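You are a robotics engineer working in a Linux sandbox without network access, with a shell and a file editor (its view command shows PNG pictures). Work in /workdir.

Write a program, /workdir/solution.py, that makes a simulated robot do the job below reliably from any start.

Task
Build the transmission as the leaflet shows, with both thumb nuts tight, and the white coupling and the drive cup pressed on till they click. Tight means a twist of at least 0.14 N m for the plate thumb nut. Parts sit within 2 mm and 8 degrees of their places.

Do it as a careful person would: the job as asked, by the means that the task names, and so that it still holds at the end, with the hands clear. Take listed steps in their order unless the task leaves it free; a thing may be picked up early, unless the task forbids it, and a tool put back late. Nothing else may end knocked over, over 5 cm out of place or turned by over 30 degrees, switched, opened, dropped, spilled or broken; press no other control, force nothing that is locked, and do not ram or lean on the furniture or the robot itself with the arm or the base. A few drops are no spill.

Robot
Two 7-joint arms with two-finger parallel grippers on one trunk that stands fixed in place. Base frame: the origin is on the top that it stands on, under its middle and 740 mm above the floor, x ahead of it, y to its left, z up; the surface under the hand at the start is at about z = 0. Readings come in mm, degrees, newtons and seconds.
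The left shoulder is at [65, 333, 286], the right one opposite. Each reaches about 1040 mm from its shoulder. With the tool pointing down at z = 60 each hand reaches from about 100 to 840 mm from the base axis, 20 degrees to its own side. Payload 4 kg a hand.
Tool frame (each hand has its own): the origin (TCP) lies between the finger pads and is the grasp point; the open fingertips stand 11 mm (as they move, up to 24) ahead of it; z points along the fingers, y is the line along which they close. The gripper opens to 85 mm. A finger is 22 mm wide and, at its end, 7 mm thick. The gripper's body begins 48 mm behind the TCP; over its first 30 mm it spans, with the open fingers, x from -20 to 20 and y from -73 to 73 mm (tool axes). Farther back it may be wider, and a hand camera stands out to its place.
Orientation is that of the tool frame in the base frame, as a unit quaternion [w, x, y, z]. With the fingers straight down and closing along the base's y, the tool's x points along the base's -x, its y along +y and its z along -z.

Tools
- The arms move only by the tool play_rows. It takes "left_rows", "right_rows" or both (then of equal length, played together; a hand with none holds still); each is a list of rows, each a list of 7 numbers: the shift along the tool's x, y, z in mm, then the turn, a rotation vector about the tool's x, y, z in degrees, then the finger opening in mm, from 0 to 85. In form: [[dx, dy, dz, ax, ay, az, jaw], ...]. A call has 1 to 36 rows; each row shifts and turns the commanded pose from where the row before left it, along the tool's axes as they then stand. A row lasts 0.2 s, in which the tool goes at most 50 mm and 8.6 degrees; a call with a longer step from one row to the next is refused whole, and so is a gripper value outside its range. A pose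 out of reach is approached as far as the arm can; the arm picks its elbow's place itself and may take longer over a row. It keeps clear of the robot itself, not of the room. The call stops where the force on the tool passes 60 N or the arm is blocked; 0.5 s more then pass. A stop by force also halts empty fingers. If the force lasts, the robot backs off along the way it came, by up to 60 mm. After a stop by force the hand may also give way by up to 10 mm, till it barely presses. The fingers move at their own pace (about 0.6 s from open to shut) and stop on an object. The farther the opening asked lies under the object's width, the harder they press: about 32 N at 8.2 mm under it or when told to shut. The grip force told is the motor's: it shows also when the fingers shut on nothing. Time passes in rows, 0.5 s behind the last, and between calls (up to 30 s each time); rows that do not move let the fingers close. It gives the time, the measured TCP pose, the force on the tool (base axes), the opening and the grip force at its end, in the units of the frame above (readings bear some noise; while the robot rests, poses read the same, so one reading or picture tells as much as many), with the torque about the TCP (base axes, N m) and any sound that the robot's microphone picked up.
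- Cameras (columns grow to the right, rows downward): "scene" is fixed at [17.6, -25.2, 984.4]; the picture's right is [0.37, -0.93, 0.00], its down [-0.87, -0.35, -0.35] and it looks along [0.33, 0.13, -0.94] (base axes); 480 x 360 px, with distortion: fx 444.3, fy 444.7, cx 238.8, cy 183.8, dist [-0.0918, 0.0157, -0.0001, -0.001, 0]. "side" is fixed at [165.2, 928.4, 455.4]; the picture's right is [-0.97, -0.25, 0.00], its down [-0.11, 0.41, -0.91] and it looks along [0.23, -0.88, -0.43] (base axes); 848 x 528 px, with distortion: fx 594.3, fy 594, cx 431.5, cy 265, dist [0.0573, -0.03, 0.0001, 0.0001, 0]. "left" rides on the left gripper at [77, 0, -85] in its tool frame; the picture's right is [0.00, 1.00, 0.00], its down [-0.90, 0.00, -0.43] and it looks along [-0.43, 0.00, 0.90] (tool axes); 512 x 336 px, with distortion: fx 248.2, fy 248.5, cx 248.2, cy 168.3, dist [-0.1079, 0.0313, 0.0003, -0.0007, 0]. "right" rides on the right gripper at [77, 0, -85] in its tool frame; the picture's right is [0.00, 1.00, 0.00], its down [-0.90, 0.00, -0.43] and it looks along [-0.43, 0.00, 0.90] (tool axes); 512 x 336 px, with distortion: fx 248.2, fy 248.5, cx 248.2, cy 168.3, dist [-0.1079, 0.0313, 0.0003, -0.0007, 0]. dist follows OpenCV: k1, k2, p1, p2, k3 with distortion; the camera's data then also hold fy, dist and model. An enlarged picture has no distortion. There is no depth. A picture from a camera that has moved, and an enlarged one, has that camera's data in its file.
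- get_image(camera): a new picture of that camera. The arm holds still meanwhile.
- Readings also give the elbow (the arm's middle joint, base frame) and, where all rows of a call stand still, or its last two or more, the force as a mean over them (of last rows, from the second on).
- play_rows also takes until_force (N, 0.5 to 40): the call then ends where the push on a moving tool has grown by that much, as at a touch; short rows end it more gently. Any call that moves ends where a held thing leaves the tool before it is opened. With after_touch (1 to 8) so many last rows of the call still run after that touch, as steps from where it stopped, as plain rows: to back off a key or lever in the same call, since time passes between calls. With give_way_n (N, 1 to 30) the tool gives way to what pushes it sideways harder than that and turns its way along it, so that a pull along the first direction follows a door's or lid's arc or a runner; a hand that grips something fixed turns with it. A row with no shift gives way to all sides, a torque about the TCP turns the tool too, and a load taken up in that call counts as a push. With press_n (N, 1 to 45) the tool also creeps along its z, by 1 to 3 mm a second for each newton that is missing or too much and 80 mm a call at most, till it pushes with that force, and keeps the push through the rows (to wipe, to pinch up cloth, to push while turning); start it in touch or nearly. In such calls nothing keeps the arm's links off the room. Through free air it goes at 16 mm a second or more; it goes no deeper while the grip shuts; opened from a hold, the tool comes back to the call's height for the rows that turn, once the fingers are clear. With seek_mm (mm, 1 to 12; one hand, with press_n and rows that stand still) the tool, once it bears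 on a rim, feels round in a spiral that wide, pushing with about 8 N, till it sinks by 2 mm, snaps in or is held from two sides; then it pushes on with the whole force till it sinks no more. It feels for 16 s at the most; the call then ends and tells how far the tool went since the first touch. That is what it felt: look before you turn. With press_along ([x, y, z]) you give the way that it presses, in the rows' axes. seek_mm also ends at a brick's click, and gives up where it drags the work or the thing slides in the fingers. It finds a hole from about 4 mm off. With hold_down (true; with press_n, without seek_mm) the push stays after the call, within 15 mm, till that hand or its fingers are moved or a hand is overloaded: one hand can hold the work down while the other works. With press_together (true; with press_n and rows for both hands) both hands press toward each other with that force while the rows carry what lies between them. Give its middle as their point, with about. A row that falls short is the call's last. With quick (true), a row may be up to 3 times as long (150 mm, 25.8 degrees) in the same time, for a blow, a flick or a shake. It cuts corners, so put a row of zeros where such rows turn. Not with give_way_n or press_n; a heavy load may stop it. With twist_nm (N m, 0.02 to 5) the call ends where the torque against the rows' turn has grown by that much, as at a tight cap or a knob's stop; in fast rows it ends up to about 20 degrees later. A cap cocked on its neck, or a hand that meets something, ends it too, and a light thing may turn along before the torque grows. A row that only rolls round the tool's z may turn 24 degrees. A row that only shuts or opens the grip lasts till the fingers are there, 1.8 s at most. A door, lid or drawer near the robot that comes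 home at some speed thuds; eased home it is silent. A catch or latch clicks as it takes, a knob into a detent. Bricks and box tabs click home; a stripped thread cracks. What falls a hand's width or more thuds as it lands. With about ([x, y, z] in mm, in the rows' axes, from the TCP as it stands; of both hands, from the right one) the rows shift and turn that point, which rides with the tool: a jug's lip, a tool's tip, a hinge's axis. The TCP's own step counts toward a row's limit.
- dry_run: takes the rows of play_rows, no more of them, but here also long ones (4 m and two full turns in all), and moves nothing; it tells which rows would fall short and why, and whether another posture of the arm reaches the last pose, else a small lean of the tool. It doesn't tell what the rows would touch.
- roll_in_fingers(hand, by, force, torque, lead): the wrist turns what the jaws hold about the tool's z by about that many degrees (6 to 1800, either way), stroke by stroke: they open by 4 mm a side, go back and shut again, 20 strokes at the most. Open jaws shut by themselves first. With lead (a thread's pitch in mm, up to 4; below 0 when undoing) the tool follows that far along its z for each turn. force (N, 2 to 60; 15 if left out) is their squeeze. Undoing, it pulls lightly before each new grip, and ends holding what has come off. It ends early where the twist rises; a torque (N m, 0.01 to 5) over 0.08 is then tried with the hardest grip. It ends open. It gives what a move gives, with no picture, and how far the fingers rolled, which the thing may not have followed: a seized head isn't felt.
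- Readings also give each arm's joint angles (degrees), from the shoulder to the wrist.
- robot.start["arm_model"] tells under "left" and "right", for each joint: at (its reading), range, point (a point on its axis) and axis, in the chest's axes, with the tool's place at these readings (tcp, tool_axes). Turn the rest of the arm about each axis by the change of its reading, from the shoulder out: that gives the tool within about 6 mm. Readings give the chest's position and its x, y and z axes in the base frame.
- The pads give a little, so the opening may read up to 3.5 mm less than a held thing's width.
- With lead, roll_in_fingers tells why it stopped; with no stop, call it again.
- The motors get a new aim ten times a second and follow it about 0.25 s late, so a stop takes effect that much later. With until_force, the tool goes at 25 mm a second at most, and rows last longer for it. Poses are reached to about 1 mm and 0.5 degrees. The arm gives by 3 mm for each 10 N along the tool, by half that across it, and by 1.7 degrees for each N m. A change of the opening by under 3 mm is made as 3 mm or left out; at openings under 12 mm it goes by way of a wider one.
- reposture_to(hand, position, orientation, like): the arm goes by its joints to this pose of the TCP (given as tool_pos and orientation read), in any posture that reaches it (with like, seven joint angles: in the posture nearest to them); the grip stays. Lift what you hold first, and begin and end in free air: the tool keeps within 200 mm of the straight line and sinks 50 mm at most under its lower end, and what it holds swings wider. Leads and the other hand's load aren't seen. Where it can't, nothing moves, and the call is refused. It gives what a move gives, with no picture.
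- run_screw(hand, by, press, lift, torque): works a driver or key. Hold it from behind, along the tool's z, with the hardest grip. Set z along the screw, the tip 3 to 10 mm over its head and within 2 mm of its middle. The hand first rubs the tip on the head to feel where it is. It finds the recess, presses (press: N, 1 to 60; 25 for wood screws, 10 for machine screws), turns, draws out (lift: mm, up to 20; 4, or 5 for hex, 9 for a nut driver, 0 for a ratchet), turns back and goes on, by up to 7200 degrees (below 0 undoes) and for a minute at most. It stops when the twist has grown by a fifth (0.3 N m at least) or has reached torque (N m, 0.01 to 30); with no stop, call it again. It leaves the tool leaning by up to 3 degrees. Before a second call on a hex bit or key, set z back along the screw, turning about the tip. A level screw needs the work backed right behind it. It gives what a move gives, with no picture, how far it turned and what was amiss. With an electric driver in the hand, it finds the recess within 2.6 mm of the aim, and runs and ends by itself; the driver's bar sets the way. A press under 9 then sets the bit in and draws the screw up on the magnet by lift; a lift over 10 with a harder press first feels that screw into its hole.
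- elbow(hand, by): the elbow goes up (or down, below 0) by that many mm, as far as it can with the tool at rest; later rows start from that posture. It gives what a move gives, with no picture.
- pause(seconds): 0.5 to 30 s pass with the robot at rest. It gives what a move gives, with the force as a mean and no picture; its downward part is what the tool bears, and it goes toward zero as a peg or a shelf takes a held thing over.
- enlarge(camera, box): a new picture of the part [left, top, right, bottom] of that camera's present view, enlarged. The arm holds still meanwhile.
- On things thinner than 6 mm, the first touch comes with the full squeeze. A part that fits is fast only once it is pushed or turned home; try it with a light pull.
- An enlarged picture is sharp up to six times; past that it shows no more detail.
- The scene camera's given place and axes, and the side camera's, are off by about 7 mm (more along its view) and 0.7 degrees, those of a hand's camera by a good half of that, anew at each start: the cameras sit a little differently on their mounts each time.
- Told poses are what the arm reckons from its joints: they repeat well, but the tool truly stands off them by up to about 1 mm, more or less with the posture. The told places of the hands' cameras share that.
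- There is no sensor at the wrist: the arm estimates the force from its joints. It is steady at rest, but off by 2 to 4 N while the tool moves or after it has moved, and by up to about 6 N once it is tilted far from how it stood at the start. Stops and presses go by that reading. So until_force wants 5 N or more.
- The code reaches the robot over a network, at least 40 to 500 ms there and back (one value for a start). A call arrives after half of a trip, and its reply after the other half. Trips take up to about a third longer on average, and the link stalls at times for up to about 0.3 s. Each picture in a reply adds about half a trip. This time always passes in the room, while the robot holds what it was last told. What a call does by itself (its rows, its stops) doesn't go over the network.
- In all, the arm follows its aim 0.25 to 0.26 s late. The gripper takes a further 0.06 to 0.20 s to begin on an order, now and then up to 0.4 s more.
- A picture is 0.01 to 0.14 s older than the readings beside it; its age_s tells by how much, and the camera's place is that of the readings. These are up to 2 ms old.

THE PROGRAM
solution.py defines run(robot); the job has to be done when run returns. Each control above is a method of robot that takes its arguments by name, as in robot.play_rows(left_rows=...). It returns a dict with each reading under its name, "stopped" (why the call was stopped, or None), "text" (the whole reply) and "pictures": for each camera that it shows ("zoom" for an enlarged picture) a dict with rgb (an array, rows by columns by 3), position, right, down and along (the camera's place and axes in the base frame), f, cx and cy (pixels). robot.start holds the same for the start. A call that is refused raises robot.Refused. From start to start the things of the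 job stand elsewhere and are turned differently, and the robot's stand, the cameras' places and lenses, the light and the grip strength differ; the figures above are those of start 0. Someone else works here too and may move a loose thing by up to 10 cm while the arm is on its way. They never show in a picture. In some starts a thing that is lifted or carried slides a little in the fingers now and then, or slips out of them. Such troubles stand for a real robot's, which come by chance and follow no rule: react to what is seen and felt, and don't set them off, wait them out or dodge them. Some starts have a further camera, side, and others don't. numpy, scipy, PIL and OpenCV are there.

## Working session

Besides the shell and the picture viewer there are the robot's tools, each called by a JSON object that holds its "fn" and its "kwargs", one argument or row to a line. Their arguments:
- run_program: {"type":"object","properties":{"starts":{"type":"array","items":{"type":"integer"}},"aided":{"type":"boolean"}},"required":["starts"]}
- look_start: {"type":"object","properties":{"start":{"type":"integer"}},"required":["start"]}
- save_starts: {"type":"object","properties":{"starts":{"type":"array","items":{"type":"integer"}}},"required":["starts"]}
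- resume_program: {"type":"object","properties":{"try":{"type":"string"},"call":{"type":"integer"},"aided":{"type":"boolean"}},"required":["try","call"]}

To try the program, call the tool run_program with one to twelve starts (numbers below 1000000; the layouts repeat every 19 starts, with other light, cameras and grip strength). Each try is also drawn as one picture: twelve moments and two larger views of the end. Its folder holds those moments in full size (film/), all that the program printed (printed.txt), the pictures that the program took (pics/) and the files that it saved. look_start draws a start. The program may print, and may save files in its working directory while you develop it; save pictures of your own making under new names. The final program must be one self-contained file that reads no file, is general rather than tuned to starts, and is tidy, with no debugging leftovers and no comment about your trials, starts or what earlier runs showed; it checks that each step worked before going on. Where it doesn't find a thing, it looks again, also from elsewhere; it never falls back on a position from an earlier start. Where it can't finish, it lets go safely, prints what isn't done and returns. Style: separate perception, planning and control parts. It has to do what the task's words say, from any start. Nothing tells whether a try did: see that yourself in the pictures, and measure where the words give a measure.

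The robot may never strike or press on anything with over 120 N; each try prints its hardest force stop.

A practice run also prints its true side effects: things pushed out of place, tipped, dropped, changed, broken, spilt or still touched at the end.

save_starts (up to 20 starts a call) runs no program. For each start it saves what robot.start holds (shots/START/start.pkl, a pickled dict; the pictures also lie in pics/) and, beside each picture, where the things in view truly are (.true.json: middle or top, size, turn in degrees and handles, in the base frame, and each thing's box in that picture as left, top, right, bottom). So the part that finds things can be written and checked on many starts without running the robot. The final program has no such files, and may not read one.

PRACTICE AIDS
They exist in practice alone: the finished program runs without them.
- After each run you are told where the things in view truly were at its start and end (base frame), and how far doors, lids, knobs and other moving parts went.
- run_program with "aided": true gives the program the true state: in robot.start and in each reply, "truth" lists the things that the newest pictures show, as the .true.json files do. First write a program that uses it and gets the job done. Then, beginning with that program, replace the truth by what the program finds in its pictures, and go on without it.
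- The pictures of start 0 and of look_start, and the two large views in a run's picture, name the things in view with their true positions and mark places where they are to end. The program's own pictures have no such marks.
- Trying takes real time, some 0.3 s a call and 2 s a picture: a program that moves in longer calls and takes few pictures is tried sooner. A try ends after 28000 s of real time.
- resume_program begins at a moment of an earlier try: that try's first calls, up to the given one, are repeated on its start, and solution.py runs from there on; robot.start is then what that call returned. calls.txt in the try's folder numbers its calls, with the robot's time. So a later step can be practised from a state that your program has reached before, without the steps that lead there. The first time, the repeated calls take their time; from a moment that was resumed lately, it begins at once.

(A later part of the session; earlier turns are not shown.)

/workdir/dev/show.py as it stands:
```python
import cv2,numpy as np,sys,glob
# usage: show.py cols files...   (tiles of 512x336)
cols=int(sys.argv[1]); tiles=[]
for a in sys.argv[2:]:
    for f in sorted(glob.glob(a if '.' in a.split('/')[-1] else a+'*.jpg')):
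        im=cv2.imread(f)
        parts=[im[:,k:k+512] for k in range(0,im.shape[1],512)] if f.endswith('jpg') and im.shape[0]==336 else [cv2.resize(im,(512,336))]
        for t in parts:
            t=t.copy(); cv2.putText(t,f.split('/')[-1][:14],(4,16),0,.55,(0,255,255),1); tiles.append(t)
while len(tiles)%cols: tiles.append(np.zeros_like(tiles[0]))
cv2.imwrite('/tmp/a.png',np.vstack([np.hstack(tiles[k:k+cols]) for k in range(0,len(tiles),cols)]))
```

```bash
cd /workdir; cat src/c_see.py
```

```text
# ======================================================================================
# Perception: fitting the kit's shapes to the edges in pictures
# ======================================================================================

EDGE_LEVEL = 0.012  # the slope of root brightness, per pixel, that counts as half an edge
DIRECTIONS = 12


def slopes(rgb, blur):
    root = cv2.GaussianBlur(np.sqrt(rgb.astype(np.float32) / 255), (0, 0), blur)
    return cv2.Sobel(root, -1, 1, 0, scale=1 / 8), cv2.Sobel(root, -1, 0, 1, scale=1 / 8)


def edge_strength(gx, gy, nx, ny):
    """How much more the colour changes along the normal (nx, ny) than across it."""
    along, across = gx * nx + gy * ny, gy * nx - gx * ny
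    return np.maximum(np.sqrt((along ** 2).sum(-1)) - np.sqrt((across ** 2).sum(-1)), 0)


def sample(image, pixels, method=cv2.INTER_LINEAR):
    """The image's values at a table of pixel places."""
    pixels = pixels.astype(np.float32)
    return cv2.remap(image, pixels[..., 0], pixels[..., 1], method)


def tints(rgb):
    """The logarithms of red and of blue over green."""
    soft = cv2.GaussianBlur(rgb, (0, 0), 0.8).astype(np.float32) + 4
    return np.log(soft[..., ::2] / soft[..., 1:2])


def wood_tint(views):
    """The tint of the table, as the commonest warm one in pictures of it."""
    found = np.concatenate([tints(view.rgb)[::4, ::4].reshape(-1, 2) for view in views])
    warm = found[(found[:, 0] - found[:, 1] > 0.15) & (found[:, 0] < 0.5)]
    tint = np.percentile(warm[:, 0], 55), np.percentile(warm[:, 1], 40)
    return np.median(warm[np.linalg.norm(warm - tint, axis=1) < 0.11], 0)


def colour_classes(rgb, wood):
    """Sorts the pixels by their tint against the table's, which takes the camera's colour cast out."""
    red, blue = np.moveaxis(tints(rgb) - wood, -1, 0)
    light = rgb[..., 1]
    classes = np.full(light.shape, Colour.OTHER, np.uint8)
    classes[(abs(red + 0.1) < 0.13) & (abs(blue - 0.25) < 0.2)] = Colour.GREY
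    classes[(abs(red) < 0.25) & (blue < -0.1)] = Colour.BRASS
    classes[(abs(red) < 0.09) & (blue > -0.18) & (blue < 0.12)] = Colour.WOOD
    classes[(red < -0.1) & (blue > 0.5)] = Colour.BLUE
    classes[np.hypot(red + 0.39, blue - 0.34) < 0.14] = Colour.MAT
    bare = light[(classes == Colour.WOOD) | (classes == Colour.MAT)]
    usual, bright = np.percentile(bare, (50, 85)) if len(bare) > 500 else (150, 180)
    classes[light < 0.36 * usual] = Colour.BLACK
    classes[light > min(1.25 * bright, 249)] = Colour.GLARE
    classes[(red > 0.3) & (blue > 0)] = Colour.RED
    return classes


def camera_pose(picture):
    axes = np.stack([picture["right"], picture["down"], picture["along"]], 1)
    return frame(Rotation.from_matrix(axes).as_matrix(), picture["position"])


class Camera:
    """A hand camera: its lens, its mounting on the tool and the tint that the table has in it."""

    def __init__(self, picture, reading):
        self.lens, self.pairs = picture, []
        self.correction, self.wood = np.eye(4), None
        self.learn(picture, reading)

    def learn(self, picture, reading):
        """The camera's place is told more exactly than the tool's. From all pairs of the two so far,
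        this tells the mounting from the bias of the tool's readings."""
        self.pairs.append((reading, camera_pose(picture)))
        tools, cameras = np.array(self.pairs).swapaxes(0, 1)
        rows = np.vstack([*(np.hstack([tool[:3, :3], np.eye(3)]) for tool in tools), np.diag([0.3, 0.3, 3], 3)[:3]])
        offsets = np.r_[(cameras - tools)[:, :3, 3].ravel(), 0, 0, 0]
        place, self.bias = np.linalg.lstsq(rows, offsets, rcond=None)[0].reshape(2, 3)
        self.mount = frame(Rotation.from_matrix((inverse(tools) @ cameras)[:, :3, :3]).mean().as_matrix(), place)

    @property
    def size(self):
        return np.array(self.lens["rgb"].shape[1::-1], float)

    def pixels(self, points, tool):
        local = apply(inverse(tool @ self.mount @ self.correction), points)
        flat = local[:, :2] / np.maximum(local[:, 2:], 30)
        square = np.minimum((flat ** 2).sum(1, keepdims=True), 2)
        k1, k2 = self.lens.get("dist", (0, 0))[:2]
        return flat * (1 + k1 * square + k2 * square ** 2) * self.lens["f"] + (self.lens["cx"], self.lens["cy"])

    def would_show(self, points, tool, hiders):
        """The share of the points that a picture from a tool pose would show."""
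        pixels, eye = self.pixels(points, tool), (tool @ self.mount @ self.correction)[:3, 3]
        shown = ((pixels > 8) & (pixels < self.size - 8)).all(1)
        for solid in hiders:
            shown &= ~solid.hides(points, eye)
        return shown.mean()

    def box_around(self, points, tool):
        """The part of the picture that holds the points, as far as the camera's field does."""
        pixels, whole = self.pixels(points, tool), self.size
        low, high = np.clip(pixels.min(0), 0, whole), np.clip(pixels.max(0), 0, whole)
        size = whole * np.clip(((high - low + 6) / whole).max(), 1 / 6, 1)
        corner = np.clip((low + high - size) / 2, 0, whole - size)
        return [*corner, *(corner + size)]


class View:
    """An enlarged picture with its pinhole camera and the solids of the hand that stand in it."""

    def __init__(self, picture, camera, blockers=()):
        self.rgb, self.focal = picture["rgb"], picture["f"]
        self.centre = np.array([picture["cx"], picture["cy"]])
        self.told, self.camera, self.blockers = camera_pose(picture), camera, blockers
        self.tables = {}

    @cached_property
    def slopes(self):
        return slopes(self.rgb, 0.8)

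    @cached_property
    def colours(self):
        return colour_classes(self.rgb, self.camera.wood)

    @property
    def pose(self):
        return self.told @ self.camera.correction

    @property
    def tool(self):
        return self.told @ inverse(self.camera.mount)

    @property
    def eye(self):
        return self.pose[:3, 3]

    def project(self, points):
        local = apply(inverse(self.pose), points)
        return self.centre + self.focal * local[..., :2] / np.maximum(local[..., 2:], 1)

    def on_level(self, pixels, z):
        """Where the rays through pixels meet the level z."""
        flat = (np.asarray(pixels, float) - self.centre) / self.focal
        rays = np.concatenate([flat, np.ones_like(flat[..., :1])], -1) @ self.pose[:3, :3].T
        return self.eye + rays * (z - self.eye[2]) / rays[..., 2:]

    def grain(self, point):
        """The size of a pixel at a point."""
        return max(apply(inverse(self.pose), point)[2], 1) / self.focal

    def shows(self, points, hiders=()):
        pixels, eye = self.project(points), self.eye
        shown = ((pixels > 3) & (pixels < np.array(self.rgb.shape[1::-1]) - 4)).all(-1)
        rays = unit(points - eye)
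        for solid in (*self.blockers, *hiders):
            way = solid.middle - eye
            near = shown & (way @ way - (rays @ way) ** 2 < (solid.shape.size + 2) ** 2)
            if near.any():
                shown[near] = ~solid.hides(points[near], eye)
        return shown

    def outline(self, shape, pose, hiders=()):
        """The shape's visible edge samples: points, tangents and normals in the picture."""
        samples = shape.outline(apply(inverse(pose), self.eye))
        points, tangents = apply(pose, samples[:, :3]), samples[:, 3:] @ pose[:3, :3].T
        shown = self.shows(points, hiders)
        points, tangents = points[shown], tangents[shown]
        normals = unit(self.project(points + 0.1 * tangents) - self.project(points))[:, ::-1] * (1, -1)
        return points, tangents, normals

    def distinct(self, points):
        """Which samples count as evidence: one of those that fall together, as on a face that is seen edge-on."""
        if not len(points):
            return np.zeros(0, int)
        cells = np.round(self.project(points) * self.grain(points.mean(0)) / 1.1)
        return np.sort(np.unique(cells @ (1, 1e5), return_index=True)[1])

    def match(self, shape, pose, hiders, reach):
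        """For each edge sample: its point, the way across the edge, how far along that way
        the best edge in the picture lies, and how clear that edge is."""
        points, tangents, normals = self.outline(shape, pose, hiders)
        across = unit(np.cross(points - self.eye, tangents))
        if not len(points):
            return points, across, np.zeros(0), np.zeros(0)
        grain = self.grain(points.mean(0))
        reach = max(reach, 1.5 * grain)
        steps = span(reach, 0.6 * grain)
        pixels = self.project(points[:, None] + across[:, None] * steps[:, None])
        profile = edge_strength(*(sample(slope, pixels) for slope in self.slopes), *normals.T[:, :, None, None])
        before, here, after = profile[:, :-2], profile[:, 1:-1], profile[:, 2:]
        clear = np.where((here >= before) & (here > after), here ** 2 / (here ** 2 + EDGE_LEVEL ** 2), 0)
        best = np.arange(len(points)), (clear * here ** 0.25 * np.exp(-1.5 * (steps[1:-1] / reach) ** 2)).argmax(1)
        bend = np.minimum(before[best] - 2 * here[best] + after[best], -1e-9)
        offset = steps[1:-1][best[1]] + 0.3 * grain * np.clip((before[best] - after[best]) / bend, -1, 1)
        return points, across, offset, clear[best]

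    def silhouette(self, shape, pose):
        """The pixels that a round part covers."""
        covered = np.zeros(self.rgb.shape[:2], np.uint8)
        for _, _, radius, z0, z1 in shape.cylinders:
            rims = apply(pose, np.vstack([circle(radius, z0), circle(radius, z1)])[:, :3])
            cv2.fillConvexPoly(covered, cv2.convexHull(np.round(self.project(rims)).astype(np.int32)), 1)
        return covered

    def edge_table(self, scale):
        """For each edge direction, a reduced map that is near 1 close to such an edge."""
        if scale not in self.tables:
            small = cv2.resize(self.rgb, None, fx=1 / scale, fy=1 / scale, interpolation=cv2.INTER_AREA)
            gx, gy = slopes(small, 0.7)
            maps = []
            for angle in np.arange(DIRECTIONS) * np.pi / DIRECTIONS:
                strength = edge_strength(gx, gy, math.cos(angle), math.sin(angle)) ** 2
                clear = strength / (strength + (1.5 * EDGE_LEVEL) ** 2)
                maps.append(np.pad((clear + cv2.dilate(clear, np.ones((3, 3)))) / 2, 1))
            self.tables[scale] = np.array(maps, np.float32)
        return self.tables[scale]

    def support(self, shape, pose, shifts, grain, hiders=(), most=150):
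        """For each shift of the pose, the mean edge evidence along the outline; and its samples' count."""
        points, _, normals = self.outline(shape, pose, hiders)
        chosen = self.distinct(points)
        count = len(chosen)
        if not count:
            return np.zeros(len(shifts)), 0
        chosen = chosen[np.linspace(0, count - 1, min(count, most)).astype(int)]
        points, normals = points[chosen], normals[chosen]
        scale = max(1, round(grain / self.grain(points.mean(0))))
        table = self.edge_table(scale)
        _, rows, columns = table.shape
        local = apply(inverse(self.pose), points).T.astype(np.float32)
        moved = (shifts @ self.pose[:3, :3]).T.astype(np.float32)[:, :, None]
        zoom = np.float32(self.focal / scale) / (local[2] + moved[2])
        cx, cy = np.float32((self.centre + 0.5) / scale + 1)
        column = np.clip((local[0] + moved[0]) * zoom + cx, 0, columns - 1).astype(np.int32)
        row = np.clip((local[1] + moved[1]) * zoom + cy, 0, rows - 1).astype(np.int32)
        layer = np.round(np.arctan2(normals[:, 1], normals[:, 0]) * DIRECTIONS / np.pi).astype(np.int32) % DIRECTIONS
        return table.ravel()[(layer * rows + row) * columns + column].mean(1), count


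def search(shape, poses, shifts, views, grain, hiders=()):
    """Of all the poses, each moved by all the shifts, the one that the edges support best.
    There may be one table of shifts for all poses or one for each."""
    best, best_score = poses[0], -1
    for pose, shifts in zip(poses, np.broadcast_to(shifts, (len(poses), *np.shape(shifts)[-2:]))):
        found = [view.support(shape, pose, shifts, grain, hiders) for view in views]
        scores = sum(evidence * count for evidence, count in found) / (sum(count for _, count in found) + 20)
        if scores.max() > best_score:
            best, best_score = shift(*shifts[scores.argmax()]) @ pose, scores.max()
    return best


def levers(points, across, pivot):
    """How a small twist of the pivot's frame moves edge points across their edges."""
    local, way = apply(inverse(pivot), points), across @ pivot[:3, :3]
    return np.hstack([way, np.radians(np.cross(local, way))])


def robust_step(rows, offsets, weights, now, spread, reach):
    """The least-squares step that moves samples onto their edges, held to zero by the spread."""
    step, prior = np.zeros(len(now)), 1 / np.asarray(spread, float) ** 2
    for width in (reach, reach / 2, reach / 3, reach / 3):
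        trust = 4 * weights / (1 + ((rows @ step - offsets) / width) ** 2)
        step = np.linalg.solve(rows.T @ (rows * trust[:, None]) + np.diag(prior),
                               rows.T @ (offsets * trust) - prior * now)
    return step


def fit(shape, pose, views, spread, hiders=(), reaches=(1.5, 1.0, 0.7, 0.5, 0.4), expected=None, axes=np.eye(4)):
    """Refines a pose. The spread tells how far, along and about the axes, it may differ from the expected."""
    expected = pose if expected is None else expected
    anchor = frame(axes[:3, :3], apply(expected, shape.middle))
    for reach in reaches:
        found = map(np.concatenate, zip(*(view.match(shape, pose, hiders, reach) for view in views)))
        points, across, offsets, weights = found
        pivot = pose @ inverse(expected) @ anchor
        now = untwist(inverse(anchor) @ pivot)
        step = robust_step(levers(points, across, pivot), offsets, weights, now, spread, reach)
        pose = pivot @ twist(step) @ inverse(pivot) @ pose
    return pose


def on_edges(shape, pose, views, hiders, tolerance):
    """For each sample of a shape's visible outline, how well it lies on an edge in the pictures."""
    found = [np.zeros(0)]
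    for view in views:
        width = max(tolerance, view.grain(apply(pose, shape.middle)))
        points, _, offsets, weights = view.match(shape, pose, hiders, 1.5 * width)
        found.append((weights * np.exp(-0.5 * (offsets / width) ** 2))[view.distinct(points)])
    return np.concatenate(found)


def agreement(shape, pose, views, hiders=(), tolerance=0.35):
    """The share of a shape's visible outline that lies on edges in the pictures."""
    evidence = on_edges(shape, pose, views, hiders, tolerance)
    return evidence.sum() / (len(evidence) + 15)


def calibrate(camera, views, base, hiders):
    """Corrects a hand camera's mounting from several views of the base. Returns the base's pose."""
    shape, shifts, seen = BASE.shape, grid(span(21, 1.5), span(21, 1.5), span(8, 4)), []
    camera.correction = np.eye(4)
    for view in views:
        rough = search(shape, [base @ turn("z", a) for a in (-2, 0, 2)], shifts, [view], 1.2, hiders)
        seen.append(fit(shape, rough, [view], (20, 20, 20, 0.3, 0.3, 5), hiders, (4, 3, 2, 1.5, 1, 0.7)))
    rows = np.vstack([np.hstack([np.eye(3)[:, :2], -view.told[:3, :3]]) for view in views])
    places = np.concatenate([pose[:3, 3] for pose in seen])
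    trust = np.ones(len(places))
    for _ in range(5):
        solution = np.linalg.lstsq(rows * trust[:, None], places * trust, rcond=None)[0]
        trust = 1 / np.hypot(1, rows @ solution - places)
    spin = np.median([heading(inverse(base) @ pose) for pose in seen])
    level = shift(*solution[:2]) @ turn("z", heading(base) + spin)
    state = np.r_[np.zeros(6), solution[2:], np.zeros(3)]
    spread = (20, 20, 0.05, 0.01, 0.01, 5, 10, 10, 10, 0.5, 0.5, 0.5)
    for reach in (3, 2.5, 2, 1.5, 1, 0.7, 0.6, 0.5):
        base, camera.correction, found = level @ twist(state[:6]), twist(state[6:]), []
        for view in views:
            points, across, offsets, weights = view.match(shape, base, hiders, reach)
            rows = np.hstack([levers(points, across, base), -levers(points, across, view.pose)])
            found.append((rows, offsets, weights))
        state = state + robust_step(*map(np.concatenate, zip(*found)), state, spread, reach)
    camera.correction = twist(state[6:])
    return level @ twist(state[:6])
```

```bash
cd /workdir; cat src/b_kit.py; python3 dev/show.py 1 runs/021_start100/d103 runs/021_start100/d114
```

```text
# ======================================================================================
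# The kit and the robot's own measures
# ======================================================================================

POCKETS = (-39.0, -11.0, 29.0)  # along the base, from its MOTOR end
STUDS = (-74.0, 74.0)
LOWER_TOP, UPPER_TOP, PLATE_THICKNESS, POCKET_DEPTH, STUD_TOP = 24.0, 63.0, 8.0, 4.0, 69.0
MAT_TOP, PEG_SHOULDER, PLATE_REST = 7.0, 14.0, 15.0
PITCH = 1.0  # of the studs' thread
HUB_FOOT = 8.7  # how far a shaft stands out under its hub
CUP_FIT, COUPLING_FIT = 8.0, 7.2  # how far it goes into them


Colour = IntEnum("Colour", "WOOD MAT RED BLUE BRASS GREY BLACK GLARE OTHER", start=0)


def plate_shape(bottom, on_block):
    """One of the two red plates; the lower one comes with its block and studs."""
    top = bottom + PLATE_THICKNESS
    floor = top - POCKET_DEPTH
    centres = ((72, 12), (-72, 12), (-72, -12), (72, -12))
    rim = [(x + 15.9 * math.cos(a), y + 15.9 * math.sin(a)) for quarter, (x, y) in enumerate(centres)
           for a in np.radians(90 * quarter + 22.5 * np.arange(5))]
    edges = [polygon(rim, top), polygon(rim, bottom)]
    edges += [circle(r, z, x) for x in POCKETS for r, z in ((11.55, top), (6.5, floor), (6.5, bottom))]
    bores = [(x, *bore) for x in POCKETS for bore in ((6.5, bottom, floor), (11.55, floor, top))]
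    boxes = [((-87.9, -12, bottom), (87.9, 12, top)), ((-72, -27.9, bottom), (72, 27.9, top))]
    cylinders = [(x, y, 15.7, bottom, top) for x, y in centres]
    if on_block:
        edges.append(polygon([(97.6, 41.8), (-97.6, 41.8), (-97.6, -41.8), (97.6, -41.8)], bottom - 0.4, 4))
        edges += [circle(2.05, STUD_TOP, x) for x in STUDS]
        boxes.append(((-97.6, -41.8, 0), (97.6, 41.8, bottom - 0.4)))
        cylinders += [(x, 0, 2.9, top, STUD_TOP - 1) for x in STUDS]
    else:
        edges += [circle(3.6, z, x) for x in STUDS for z in (top, bottom)]
        bores += [(x, 3.6, bottom, top) for x in STUDS]
    return Shape(edges, cylinders, boxes, bores)


def round_shape(cylinders, rims):
    return Shape([circle(*rim) for rim in rims], [(0, 0, *cylinder) for cylinder in cylinders])


def gear_shape(radius, height):
    return round_shape([(3.75, 1.1, height - 1.1), (5.85, HUB_FOOT, 35), (radius, 15, 27)],
                       [(2.65, height), (3.75, height - 1.1), (5.85, 35), (5.85, 27), (radius, 27),
                        (radius, 15), (5.85, 15), (5.85, HUB_FOOT), (3.75, 1.1), (2.65, 0)])


@dataclass(eq=False)
class Kind:
    """A sort of part. Its frame has the origin in the middle of its foot and z along its axis."""
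    name: str
    shape: Shape
    height: float
    zones: tuple = ()          # where it may be gripped, the best first: (z0, z1, width)
    hold: float = 8.0          # the length of contact with the pads that is wanted
    drop: float = 0.0          # how far over its seat it may be let go
    reversible: bool = False   # whether either end may be the top
    most_tilt: float = 90.0    # the largest angle between tool and axis when it is fitted
    colours: tuple = ()        # its own colour first, then those of shade and reflections
    rests: tuple = ()          # the leans in which it can lie when it isn't upright
    evident: float = 0.23      # the score that tells it in its slot from the empty slot
    crisp: float = 1.0         # how much of its outline shows as a clean edge; teeth don't


STEEL = (Colour.GREY, Colour.BLACK, Colour.WOOD, Colour.MAT, Colour.RED)
BRASS = (Colour.BRASS, Colour.GREY, Colour.BLACK, Colour.WOOD, Colour.OTHER)
BLACK = (Colour.BLACK, Colour.GREY)
BASE = Kind("base", plate_shape(LOWER_TOP - PLATE_THICKNESS, True), STUD_TOP)
PLATE = Kind("upper plate", plate_shape(0, False), 8, ((0, 8, 56),), most_tilt=0, evident=0.4)
BEARING = Kind("bearing", round_shape([(10.95, 0, 7)], [(r, z) for r in (10.82, 9.48, 5.6, 4.46) for z in (0, 7)]),
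               7, ((0, 7, 22),), 4.2, 2.5, True, 22, (Colour.BLUE, *STEEL), (30, 90), 0.45)
SMALL_GEAR = Kind("small gear", gear_shape(12.95, 56), 56, ((37, 55, 7.5), (15, 27, 23)), 15,
                  colours=BRASS, rests=(63, 90, 105), crisp=0.85)
IDLER_GEAR = Kind("idler gear", gear_shape(16.95, 48), 48, ((37, 47, 7.5), (15, 27, 31)), 10,
                  colours=STEEL, rests=(52, 90, 119), crisp=0.75)
LARGE_GEAR = Kind("large gear", gear_shape(24.9, 56), 56, ((37, 55, 7.5), (15, 27, 47)), 15,
                  colours=BLACK, rests=(37, 90, 124), crisp=0.7)
SLEEVE = Kind("sleeve", round_shape([(7.9, 0, 31)], [(r, z) for r in (7.85, 4.16) for z in (0, 31)]),
              31, ((0, 31, 15.5),), 14, reversible=True, colours=STEEL, rests=(30, 90))
NUT = Kind("thumb nut", round_shape([(8.9, 0, 13), (9.9, 2.5, 13)],
                                    [(9.9, 13), (3.22, 13), (9.9, 2.5), (8.85, 0), (3.85, 0)]),
           13, ((1, 13, 20),), 8, 4.0, most_tilt=40, colours=BRASS, rests=(34, 90, 180))
CUP = Kind("drive cup", round_shape([(8.95, 0, 21)], [(8.83, 21), (6.73, 21), (5.95, 20.2), (8.9, 0), (4, 0)]),
           21, ((0, 21, 18),), 12, colours=BLACK, rests=(30, 90, 180))
COUPLING = Kind("coupling", round_shape([(8, 0, 9.4), (5.5, 9.4, 13.9)],
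                                        [(8, 0), (8, 3.9), (8, 5.8), (8, 9.4), (5.5, 13.9), (4.5, 15), (4, 0)]),
                15, ((0, 9.4, 16),), 7, 2.5, most_tilt=40, colours=(Colour.GREY,), rests=(30, 90, 180))
GEARS, FASTENED = (SMALL_GEAR, IDLER_GEAR, LARGE_GEAR), (NUT, CUP, COUPLING)
PEGGED = {BEARING: PEG_SHOULDER, PLATE: PLATE_REST}  # the levels at which they are laid out on pegs
ROUND_KINDS = (BEARING, *GEARS, SLEEVE, *FASTENED)


@dataclass(eq=False)
class Part(Solid):
    kind: Kind = None
    score: float = 0.0
    unsure: bool = False  # whether it wants a close look before anything is planned for it


def part_at(kind, pose, score=0.0):
    return Part(kind.shape, pose, kind, score)


def end_for_end(pose, kind):
    return pose @ shift(z=kind.height) @ turn("x", 180)


@dataclass(eq=False)
class Slot:
    """A part's place in the finished transmission, in the base's frame."""
    name: str
    kind: Kind
    x: float
    z: float
    host: Kind     # what it goes on or into
    mouth: float   # the height at which its foot first meets the assembly
    filled: bool = False
    done: bool = False

    def pose(self, base):
        return base @ shift(self.x, 0, self.z)

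    def part(self, base):
        return part_at(self.kind, self.pose(base))


def leaflet_steps():
    """The slots in the leaflet's order."""
    shafts, ends = list(zip(("motor", "idler", "axle"), POCKETS)), list(zip(("motor", "axle"), STUDS))
    gears = list(zip(GEARS, POCKETS))
    lower, upper = LOWER_TOP - POCKET_DEPTH, UPPER_TOP - POCKET_DEPTH
    gear_foot = lower + BEARING.height - HUB_FOOT
    shaft_top = gear_foot + SMALL_GEAR.height
    return [*(Slot(f"lower {name} bearing", BEARING, x, lower, BASE, LOWER_TOP) for name, x in shafts),
            *(Slot(gear.name, gear, x, gear_foot, BEARING, lower + BEARING.height) for gear, x in gears),
            *(Slot(f"sleeve at the {name} end", SLEEVE, x, LOWER_TOP, BASE, STUD_TOP) for name, x in ends),
            Slot("upper plate", PLATE, 0, UPPER_TOP - PLATE_THICKNESS, BASE, shaft_top),
            *(Slot(f"upper {name} bearing", BEARING, x, upper, PLATE, shaft_top) for name, x in shafts),
            *(Slot(f"thumb nut at the {name} end", NUT, x, UPPER_TOP, BASE, STUD_TOP) for name, x in ends),
            Slot("drive cup", CUP, POCKETS[2], shaft_top - CUP_FIT, BEARING, shaft_top),
            Slot("coupling", COUPLING, POCKETS[0], shaft_top - COUPLING_FIT, BEARING, shaft_top)]


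def box(low, high, pose=np.eye(4)):
    return Solid(Shape(boxes=[(low, high)]), pose)


def post(radius, bottom, top, pose):
    return Solid(Shape(cylinders=[(0, 0, radius, bottom, top)]), pose)


def leaflet_stand(foot, width):
    """The leaning leaflet and the room behind it, from the middle of its front edge."""
    return box((0, -width / 2, -20), (250, width / 2, 305), foot @ turn("y", 25))


COLUMNS = {hand: Solid(Shape(cylinders=[(0, 0, 49, 0, 200), (0, 0, 64, 200, 345)]), shift(60, y))
           for hand, y in (("left", 330), ("right", -330))}
MAST = [post(52, 0, 85, shift()), box((-110, -28, 80), (77, 28, 108)), post(22, 0, 1000, shift(z=105) @ turn("y", -14))]
TOOL_DOWN = turn("y", 180)
FULL_OPENING, PAD_HALF_WIDTH, PAD_LENGTH, WRIST_LENGTH = 85.0, 11.0, 37.5, 310.0


def fingertip(opening):
    """How far the fingertips stand ahead of the TCP."""
    return math.sqrt(57.15 ** 2 - (opening / 2 - 6) ** 2) - 32.85


def finger_shape(opening):
    """The fingers and their links, as they block the hand camera's view."""
    half, tip = opening / 2, fingertip(opening)
    boxes = []
    for side in (-1, 1):
        for width, inner, outer, near, far in ((11, 0, 7.5, 0, 38), (7.5, 7, 13, 6, 42), (14, 2, 31, 37, 56),
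                                               (20, -8, 42, 56, 75)):
            y = sorted((side * (half + inner), side * (half + outer)))
            boxes.append(((-width, y[0], tip - far), (width, y[1], tip - near)))
    return Shape(boxes=boxes)


@cache
def hand_points(opening):
    """Points on the surface of the hand, in the tool's frame; close together at the fingertips."""
    body = [((-20, -73, -97), (20, 73, -48)), ((-38, -38, -175), (38, 38, -95)), ((-57, -15, -122), (-35, 15, -82)),
            ((35, -14, -118), (97, 14, -82)), ((30, -46, -175), (79, 46, -125))]
    found = []
    for low, high in finger_shape(opening).boxes + body:
        step = 4.5 if high[2] > fingertip(opening) - 10 else 14
        points = grid(*(np.linspace(a, b, 2 * math.ceil((b - a) / step / 2) + 1) for a, b in zip(low, high)))
        found.append(points[(np.isclose(points, low) | np.isclose(points, high)).sum(1) >= 2 - (step < 5)])
    return np.vstack(found)
```

View /tmp/a.png

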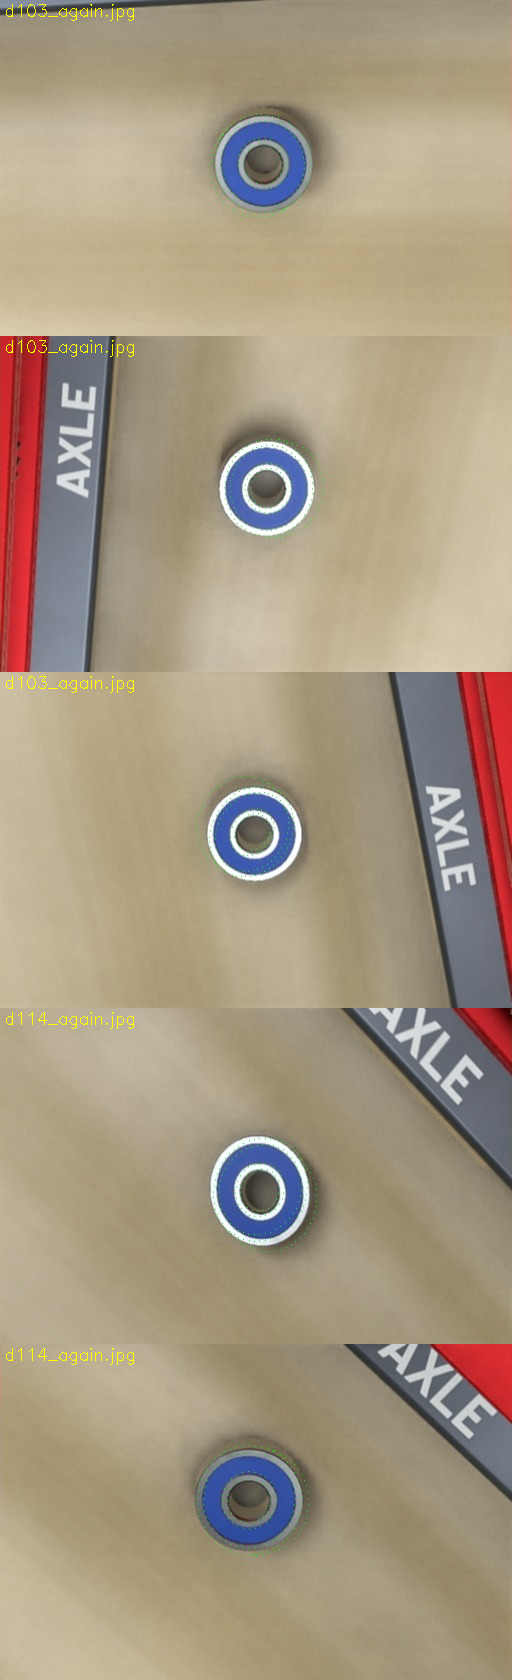

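```bash
cd /workdir; cat src/f_grasp.py
```

```text
# ======================================================================================
# Planning: free room and routes
# ======================================================================================

PARKED = np.array([0.0, -10, 0, 68, 0, 62, 0])
TRAVEL_HEIGHT = 100.0  # of the lowest point of hand and load; the finished transmission is lower


def arm_solids(chain, joints):
    """An arm at rest, as the other one has to keep clear of it."""
    tool, points, _ = chain.forward(joints)
    bones = ((points[1], points[3], 60), (points[3], points[5], 58), (points[5], tool[:3, 3], 80))
    return [post(radius, -50, np.linalg.norm(end - start) + 40, along(start, end)) for start, end, radius in bones]


def rough_place(tool):
    return *np.round(tool[:3, 3] / 20), *np.round(40 * tool[:3, 1:3].ravel())


class Room:
    """The free room of one arm, with one loose part or one slot's part left out."""

    def __init__(self, scene, hand, chain, other_arm, without=None):
        self.chain, self.column, self.failed = chain, COLUMNS[hand], scene.failed
        walls = [box((-900, -2000, -800), (2000, scene.right, 2000)), box((-900, scene.left, -800), (2000, 2000, 2000)),
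                 box((scene.far + 20, -2000, -800), (2000, 2000, 2000))]
        self.hard = walls + other_arm + [solid for solid in scene.fixtures() if solid is not self.column]
        self.ground = scene.mats + [box((-900, -2000, -50), (2000, 2000, 0))]
        self.built, self.barred = scene.assembly(without), set()
        self.things = [part for part in scene.loose if part is not without] + scene.clutter + scene.leads

    def link_gap(self, postures):
        """How far the arm's links stay from everything, over several postures."""
        joints = np.array([self.chain.forward(posture) for posture in postures], dtype=object)
        tools, points = np.stack(joints[:, 0]), np.stack(joints[:, 1])
        flange = tools[:, :3, 3] - 190 * tools[:, :3, 2]
        upper = np.linspace(points[:, 1], points[:, 3], 9)[2:].reshape(-1, 3)
        lower = np.vstack([np.linspace(points[:, 3], points[:, 5], 8), np.linspace(points[:, 5], flange, 4)]).reshape(-1, 3)
        return min(gap(np.vstack([upper, lower]), self.hard + self.ground + self.built + self.things, 54),
                   gap(lower, [self.column], 50))

    def hand_cost(self, tool, opening, width):
        """A price for how near the hand comes to things on its way down and as it shuts; None if too near."""
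        spread = apply(tool, hand_points(opening))
        closing = np.vstack([spread, apply(tool, hand_points(width))])
        if gap(closing, self.ground + self.built) < 0.8:
            return None
        swept = np.vstack([closing] + [spread + (0, 0, rise) for rise in (14, 35, 70)])
        things, hard = gap(swept, self.things), gap(swept, self.hard + [self.column])
        if things < 1.5 or hard < 8 or gap(swept, self.built) < 0.8:
            return None
        repeats = sum((tool[:3, 1] @ other[:3, 1]) ** 8 for other in self.failed
                      if np.linalg.norm((tool - other)[:3, 3]) < 20)
        return max(0, 8 - things) / 2.5 + max(0, 30 - hard) / 8 + 3 * repeats

    def worth_trying(self, tool, width):
        """A quick test: the fingertips are over the ground, and the arm hasn't failed to stand about there."""
        tips = grid((-PAD_HALF_WIDTH, PAD_HALF_WIDTH), (-width / 2 - 8, width / 2 + 8), [fingertip(width)])
        return rough_place(tool) not in self.barred and gap(apply(tool, tips), self.ground) > 0.8

    def posture(self, tool, near=None):
        """The joint angles for a tool pose and a price for them, or None if the arm can't stand so."""
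        joints = self.chain.solve(tool, near)
        if joints is None or (room := self.link_gap([joints])) < 5:
            self.barred.add(rough_place(tool))
            return None
        return joints, max(0, 14 - self.chain.margin(joints)) / 5 + max(0, 30 - room) / 10

    def everything(self):
        return self.hard + [self.column] + self.ground + self.built + self.things

    def stand(self, tool, outline):
        """The joint angles for a tool pose in free air, or None."""
        found = self.posture(tool) if gap(apply(tool, outline), self.everything()) > 10 else None
        return found[0] if found else None

    def hand_gap(self, postures, outline):
        """How far the points of hand and load stay from everything, over several postures."""
        tools = [self.chain.forward(posture)[0] for posture in postures]
        return gap(np.vstack([apply(tool, outline) for tool in tools]), self.everything())

    def passable(self, start, end, outline):
        """Whether the straight way between two postures is free for arm, hand and load."""
        postures = np.linspace(start, end, math.ceil(abs(end - start).max() / 5) + 2)
        at_ends = min(self.hand_gap([start, end], outline), self.link_gap([start, end]))
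        return min(self.hand_gap(postures, outline), self.link_gap(postures)) > min(18, at_ends - 2)

    def route(self, start, end, outline):
        """The postures by which the arm gets from one to another."""
        if self.passable(start, end, outline):
            return [end]
        vias = [PARKED]
        for share, rise in itertools.product((0.5, 0, 1), (60, 150, 260)):
            between = start + share * (end - start)
            tool = shift(z=rise) @ self.chain.forward(between)[0]
            inward = (330, 0.55 * self.column.pose[1, 3], tool[2, 3]) - tool[:3, 3]
            for pull in (0, 0.5, 1):
                found = self.posture(shift(*(pull * inward)) @ tool, between)
                vias += [found[0]] if found and found[1] < 3 else []
        nodes = [start, *(via for via in vias if self.hand_gap([via], outline) > 20), end]
        free = cache(lambda a, b: self.passable(nodes[a], nodes[b], outline))
        ways = [(0, *via, len(nodes) - 1) for count in (1, 2)
                for via in itertools.permutations(range(1, len(nodes) - 1), count)]
        for way in sorted(ways, key=lambda way: sum(20 + abs(nodes[a] - nodes[b])[:6].max() for a, b in zip(way, way[1:]))):
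            if free(*way[:2]) and free(*way[-2:]) and free(*way[1:3]):
                return [nodes[k] for k in way[1:]]
        raise Trouble("there is no free way for the arm")


# ======================================================================================
# Planning: where to look from
# ======================================================================================

def camera_at(camera, position, tilt=0.0, yaw=180.0):
    """The tool's pose, fingers down, that puts its camera at a position."""
    facing = turn("z", yaw) @ turn("y", tilt) @ TOOL_DOWN
    return shift(*(position - (facing @ camera.mount)[:3, 3])) @ facing


def survey_poses(hand, camera):
    """Poses from which a hand's camera sees its half of the table."""
    side = np.sign(COLUMNS[hand].pose[1, 3])
    return [camera_at(camera, (x, side * y, 420), tilt)
            for x, y, tilt in ((460, 330, 13), (460, 110, 13), (300, 110, 0), (310, 330, 0))]


def search_poses(camera, place):
    """Poses from which a hand's camera sees the surroundings of a place, from several sides."""
    return [camera_at(camera, apply(shift(*place[:2]) @ turn("z", yaw), (-85, 0, 320)), 0, yaw)
            for yaw in (180, 100, 260, 20, 140, 220, 60, 300)]


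def calibration_poses(hand, base):
    """Poses that show the base from several sides and distances."""
    side = np.sign(COLUMNS[hand].pose[1, 3])
    return [shift(base[0, 3] + off, base[1, 3] + 0.7 * off, z) @ turn("z", 180 + side * yaw) @ TOOL_DOWN
            for yaw, off, z in ((-90, 0, 135), (0, 0, 200), (0, 30, 135), (0, -40, 135), (90, 0, 135), (170, 0, 135))]


def lookouts(room, camera, hover, outline, riders, hiders, points):
    """Two poses near a hover pose from which the camera shows points well, and from different sides."""
    middle, choices = points.mean(0), []
    upright = frame(Rotation.align_vectors([(0, 0, -1)], [hover[:3, 2]])[0].as_matrix() @ hover[:3, :3], hover[:3, 3])
    offsets = [(0, 0)] + [(reach * math.cos(a), reach * math.sin(a))
                          for reach in (45, 75, 110) for a in np.radians(range(0, 360, 30))]
    for (pose, worth), offset in itertools.product(((hover, 1), (shift(z=30) @ upright, 0.5)), offsets):
        tool = shift(*offset) @ pose
        shown = camera.would_show(points, tool, hiders + [Solid(rider.shape, tool @ rider.pose) for rider in riders])
        choices.append((worth * shown ** 2 / (1 + math.hypot(*offset) / 200), tool))
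    chosen = []
    for _ in range(2):
        def merit(choice):
            rays = [unit((tool @ camera.mount)[:3, 3] - middle) for tool in (choice[1], *chosen)]
            return choice[0] * min(angle_between(*rays), 22) if chosen else choice[0]

        free = (tool for _, tool in sorted(choices, key=merit, reverse=True) if room.stand(tool, outline) is not None)
        chosen += itertools.islice(free, 1)
    if len(chosen) < 2:
        raise Trouble("there is no place to look from")
    return chosen[::-1]


# ======================================================================================
# Planning: grips and transfers
# ======================================================================================

HANDY = (250, 0, 0)   # the place that both hands reach best
DRAGS = (24, 48, 80)  # how far a part may be drawn at a time


@dataclass(eq=False)
class Grip:
    tool: np.ndarray  # in the part's frame
    width: float
    tilt: float
    cost: float


def pad_places(tilt):
    """Where a part's axis may leave the pads: how far beside their middle, and how far behind their tips."""
    if abs(tilt) < 22:
        return [(0, 0)]
    cos, sin, places = math.cos(math.radians(tilt)) + 1e-9, math.sin(math.radians(tilt)), []
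    for depth in (3.5, 5.5, 8, 11.5, 15):  # by which the pads' leading corner passes the axis
        beside = min(depth / cos, 2 * PAD_HALF_WIDTH)
        places.append((math.copysign(1, tilt) * (beside - PAD_HALF_WIDTH), (depth - beside * cos) / abs(sin)))
    return places


@cache
def grips(kind):
    """The ways to hold a kind of part, the best first."""
    if kind is PLATE:
        return [Grip(shift(x) @ turn("z", way) @ TOOL_DOWN @ shift(z=-fingertip(56) - rise), 56, 0, rise + abs(x) / 5)
                for x in (0, 30, -30) for rise in (0, 2, 4) for way in (0, 180)]
    found = []
    tilts = (0, 5, -5, 10, -10, 15, -15, 22, -22, 30, -30, 40, -40, 50, -50, 60, -60, 75, -75, 90, -90)
    for (rank, (z0, z1, width)), tilt, share in itertools.product(enumerate(kind.zones), tilts, (1, 0.7, 1.5)):
        tip, axis = fingertip(width), grid([0], [0], np.arange(z0, z1, 0.25) + 0.125)
        lowest = z1 - min(share * kind.hold, z1 - z0)
        for beside, behind in pad_places(tilt):
            tool = shift(z=lowest) @ turn("y", tilt) @ TOOL_DOWN @ shift(beside, 0, behind - tip)
            local = apply(inverse(tool), axis)
            depth = np.minimum(PAD_HALF_WIDTH - abs(local[:, 0]), tip - local[:, 2])
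            contact = 0.25 * (depth > 0).sum()
            if contact < 0.55 * kind.hold or depth.max() < 2.4 or share > 1 and not tilt:
                continue
            cost = abs(tilt) / (12 if tilt > 0 else 8) + 4 * max(0, 1 - contact / kind.hold) + 1.5 * rank
            cost += max(0, min(6, kind.hold) - depth.max()) / 3 + 0.2 * (share > 1)
            found.append(Grip(tool, width, tilt, cost))
            if not kind.reversible and 30 <= abs(tilt) <= 60:
                found.append(Grip(shift(z=z0 + z1) @ turn("x", 180) @ tool, width, 180 - abs(tilt), cost + 6))
    clear = [grip for grip in found if kind.shape.distance(apply(grip.tool, hand_points(grip.width + 3))).min() > 0]
    return sorted(clear, key=lambda grip: grip.cost)


def fall(kind, tilt):
    """How far over the table a kind may be let go with a lean. Only squat parts may fall a little."""
    return 0 if kind.height > 22 or kind is PLATE else 3 if tilt else 6


@cache
def righting_grips(kind):
    """The grips with which a kind can be stood on the table."""
    return [grip for grip in grips(kind)
            if abs(grip.tilt) <= 60 and apply(grip.tool, hand_points(grip.width + 8))[:, 2].min() > 1 - fall(kind, 0)]


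@dataclass(eq=False)
class Stance:
    """How the hand stands at a part's pose, and over it."""
    part: np.ndarray
    opening: float
    rise: float
    joints: np.ndarray
    cost: float


@dataclass(eq=False)
class Transfer:
    """Which hand takes which part, and how. Without a slot, the part is only moved for a better grip."""
    hand: str
    part: Part
    grip: Grip
    pick: Stance
    place: Stance
    slot: Slot
    cost: float


def spins(pose, kind):
    """The poses that a part can't be told from, as far as they offer a grip from above."""
    if kind is PLATE:
        return [pose]
    ends = [end for end in (pose, end_for_end(pose, kind)) if lean(end) < 105] if kind.reversible else [pose]
    return [spun_like(end, turn("y", -90) if lean(end) > 10 else np.eye(4)) @ turn("z", angle)
            for end in ends for angle in range(0, 360, 15)]


def alike(part, model):
    """Of the poses that a part can't be told from, the one that is turned most like a model."""
    pose = part.pose
    if part.kind is PLATE:
        return pose
    if part.kind.reversible and pose[:3, 2] @ model[:3, 2] < 0:
        pose = end_for_end(pose, part.kind)
    return spun_like(pose, model)


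def centred(pose, grip):
    """A part's pose in the tool's frame, after the pads have pushed it into their middle."""
    planned = inverse(grip.tool)
    error = untwist(pose @ grip.tool)
    return twist(error * (1, 0, 1, 0, 1, 0)) @ planned


def best_stance(room, kind, poses, grip, openings, near, mouth=0.0):
    """The cheapest way to stand at one of a part's poses with a grip, or None."""
    best = None
    for pose in poses:
        tool = pose @ grip.tool
        if lean(tool) < 88 or not room.worth_trying(tool, grip.width) or (found := room.posture(tool)) is None:
            continue
        joints, cost = found
        cost += abs(joints[6] - near[6]) / 250 + (180 - lean(tool)) / 40
        if best and cost >= best.cost:
            continue
        costs = [(price + 0.7 * k, opening) for k, opening in enumerate(openings)
                 if (price := room.hand_cost(tool, opening, grip.width)) is not None]
        lowest = min(apply(tool, hand_points(openings[0]))[:, 2].min(), Solid(kind.shape, pose).corners()[:, 2].min())
        rise = max(TRAVEL_HEIGHT - lowest, mouth + 25 - pose[2, 3])
        if costs and (above := room.posture(shift(z=rise) @ tool, joints)):
            cost += min(costs)[0] + above[1] / 2
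            if best is None or cost < best.cost:
                best = Stance(pose, min(costs)[1], rise, above[0], cost)
    return best


def free_spots(scene, most=4):
    """Bare places on the table or a mat, far from other things and within easy reach."""
    places = grid(np.arange(140, 460, 20), np.arange(-300, 301, 20), [0])
    around = scene.floor(places[:, None] + circle(26, 0)[::8, :3])
    places[:, 2] = scene.floor(places)
    room = np.min([solid.distance(places + (0, 0, 3)) for solid in scene.obstacles()], 0)
    room[np.ptp(around, axis=1) > 0] = 0
    worth, spots = np.minimum(room, 50) - np.linalg.norm((places - HANDY) / (12, 25, 4), axis=1), []
    for k in np.argsort(-worth):
        if room[k] > 24 and all(np.linalg.norm(places[k] - spot) > 70 for spot in spots):
            spots.append(places[k])
    return [shift(*spot) for spot in spots[:most]]


def resting_poses(kind, scene, tilt):
    """The poses in which a kind may be let go at free spots, to rest with a lean."""
    pose = turn("y", tilt) @ shift(*-kind.shape.middle)
    pose = shift(z=fall(kind, tilt) - apply(pose, kind.shape.edges[:, :3])[:, 2].min()) @ pose
    poses = [spot @ turn("z", way) @ pose for spot in free_spots(scene) for way in range(0, 360, 30)]
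    return [pose @ turn("z", spin) for pose in poses for spin in (0, 180)[:1 + bool(tilt)]
            if gap(apply(pose, kind.shape.edges[::3, :3]), scene.obstacles()) > 5]


def plan_transfer(scene, slot, rooms, postures, busy):
    """The cheapest transfer of a loose part into a slot. Where there is none, one to a free spot that brings
    it nearer to upright or within better reach, or else None. rooms(hand, part) gives an arm's free room."""
    kind, seat = slot.kind, shift(z=slot.kind.drop) @ slot.pose(scene.base)
    parts, rooms = scene.at_hand(kind), cache(rooms)
    if not parts:
        raise Trouble(f"no {kind.name} is in sight")

    def pick_at(pose, grip, hand, part):
        openings = [min(grip.width + extra, FULL_OPENING) for extra in (16, 9)]
        return best_stance(rooms(hand, part), kind, spins(pose, kind), grip, openings, postures[hand])

    @cache
    def pick_with(grip, hand, part):
        return pick_at(part.pose, grip, hand, part)

    def leads_on(pose):
        return any(pick_at(pose, grip, hand, parts[0]) for grip in righting_grips(kind) for hand in postures)

    def cheapest(choices, targets, goal):
        best = None
        for grip, hand, part in itertools.product(choices, postures, parts):
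            cost = grip.cost + 1.5 * (hand != busy)
            if best and cost + 1.5 >= best.cost:
                continue
            pick = pick_with(grip, hand, part)
            if pick is None or best and cost + pick.cost >= best.cost:
                continue
            place = best_stance(rooms(hand, part), kind, targets, grip, [grip.width + 8], pick.joints, slot.mouth)
            if place and (best is None or cost + pick.cost + place.cost < best.cost):
                best = Transfer(hand, part, grip, pick, place, goal, cost + pick.cost + place.cost)
        return best

    plan = cheapest([grip for grip in grips(kind) if abs(grip.tilt) <= kind.most_tilt], spins(seat, kind), slot)
    plan = plan or cheapest(grips(kind), resting_poses(kind, scene, 0), None)
    for tilt in kind.rests:
        if not plan and 35 < tilt < min(100, max(lean(part.pose) for part in parts) + 20):
            plan = cheapest(grips(kind), list(filter(leads_on, resting_poses(kind, scene, tilt))), None)
    return plan


@dataclass(eq=False)
class Visit:
    """Which hand goes to a part, and how it meets it: to one in a slot, or to a loose one that it draws some way."""
    hand: str
    grip: Grip
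    place: Stance
    slot: Slot = None
    way: np.ndarray = None


def fingertips_on(height, tilt=0):
    """The shut fingers, standing on something of a height; with a tilt, on their lower corner."""
    corner = shift(PAD_HALF_WIDTH * np.sign(tilt), 0, -fingertip(0))
    return Grip(shift(z=height) @ turn("y", tilt) @ TOOL_DOWN @ corner, 0, tilt, 0)


def plan_visit(scene, slot, rooms, postures, busy):
    """The cheapest way to stand straight over a slot's part: round a nut, with shut fingers
    on cup or coupling, and well clear of anything else."""
    kind, visits = slot.kind, []
    grip, opening = fingertips_on(kind.height if kind in FASTENED else TRAVEL_HEIGHT - slot.z), 0
    if kind is NUT:
        grip, opening = grips(NUT)[0], grips(NUT)[0].width + 8
    for hand, joints in postures.items():
        if place := best_stance(rooms(hand, slot), kind, spins(slot.pose(scene.base), kind), grip, [opening], joints):
            visits.append(Visit(hand, grip, place, slot))
    if not visits:
        raise Trouble(f"the {slot.name} is out of reach")
    return min(visits, key=lambda visit: visit.place.cost + 2.5 * (visit.hand != busy))


def ways_out(scene, part):
    """The shifts that take a part into no other thing, in the order of the free room that they give it."""
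    rims, found = apply(part.pose, part.shape.edges[::3, :3]), []
    others = [solid for solid in scene.obstacles() if solid is not part]
    limits = [min(gap(rims, [solid]), 2) - 2 for solid in others]
    for way in np.vstack([length * circle(1, 0)[:, :3] for length in DRAGS]):
        swept = np.vstack([rims + share * way for share in (0.2, 0.45, 0.7, 1)])
        if all(gap(swept, [solid]) > limit for solid, limit in zip(others, limits)):
            room = sum(min(gap(rims + way, [solid]), solid.shape.size / 3) for solid in others)
            found.append((room - math.dist(part.middle + way, HANDY) / 10 - np.linalg.norm(way) / 8, way))
    return [way for _, way in sorted(found, key=lambda entry: -entry[0])]


def drag_holds(part, way):
    """The places at which fingertips can draw a part along, each with their tilt. A plate has pockets to hook into."""
    if part.kind is PLATE:
        pockets = apply(part.pose, grid(sorted(POCKETS, key=abs), [0], [PLATE_THICKNESS]))
        return list(itertools.product(pockets, (25, -25)))
    columns = [part.middle + ahead * unit(way) + grid(span(6, 3), span(6, 3), span(30, 1)) for ahead in (0, 4, 8)]
    tops = [(*column.mean(0)[:2], column[part.distance(column) < 1, 2].max(initial=0)) for column in columns]
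    return list(itertools.product(tops, (0, 25)))


def plan_drag(scene, part, rooms, postures):
    """How to draw a part that can't be gripped toward free room, under the shut fingertips."""
    for way, hand in itertools.product(ways_out(scene, part)[:8], postures):
        room = rooms(hand, part)
        for spot, tilt in drag_holds(part, way):
            grip, poses = fingertips_on(0, tilt), [shift(*spot) @ turn("z", angle) for angle in range(0, 360, 15)]
            place = best_stance(room, part.kind, poses, grip, [0], postures[hand])
            if place and best_stance(room, part.kind, [shift(*way) @ place.part], grip, [0], place.joints):
                return Visit(hand, grip, place, way=way)
    raise Trouble(f"the {part.kind.name} is out of reach")
```

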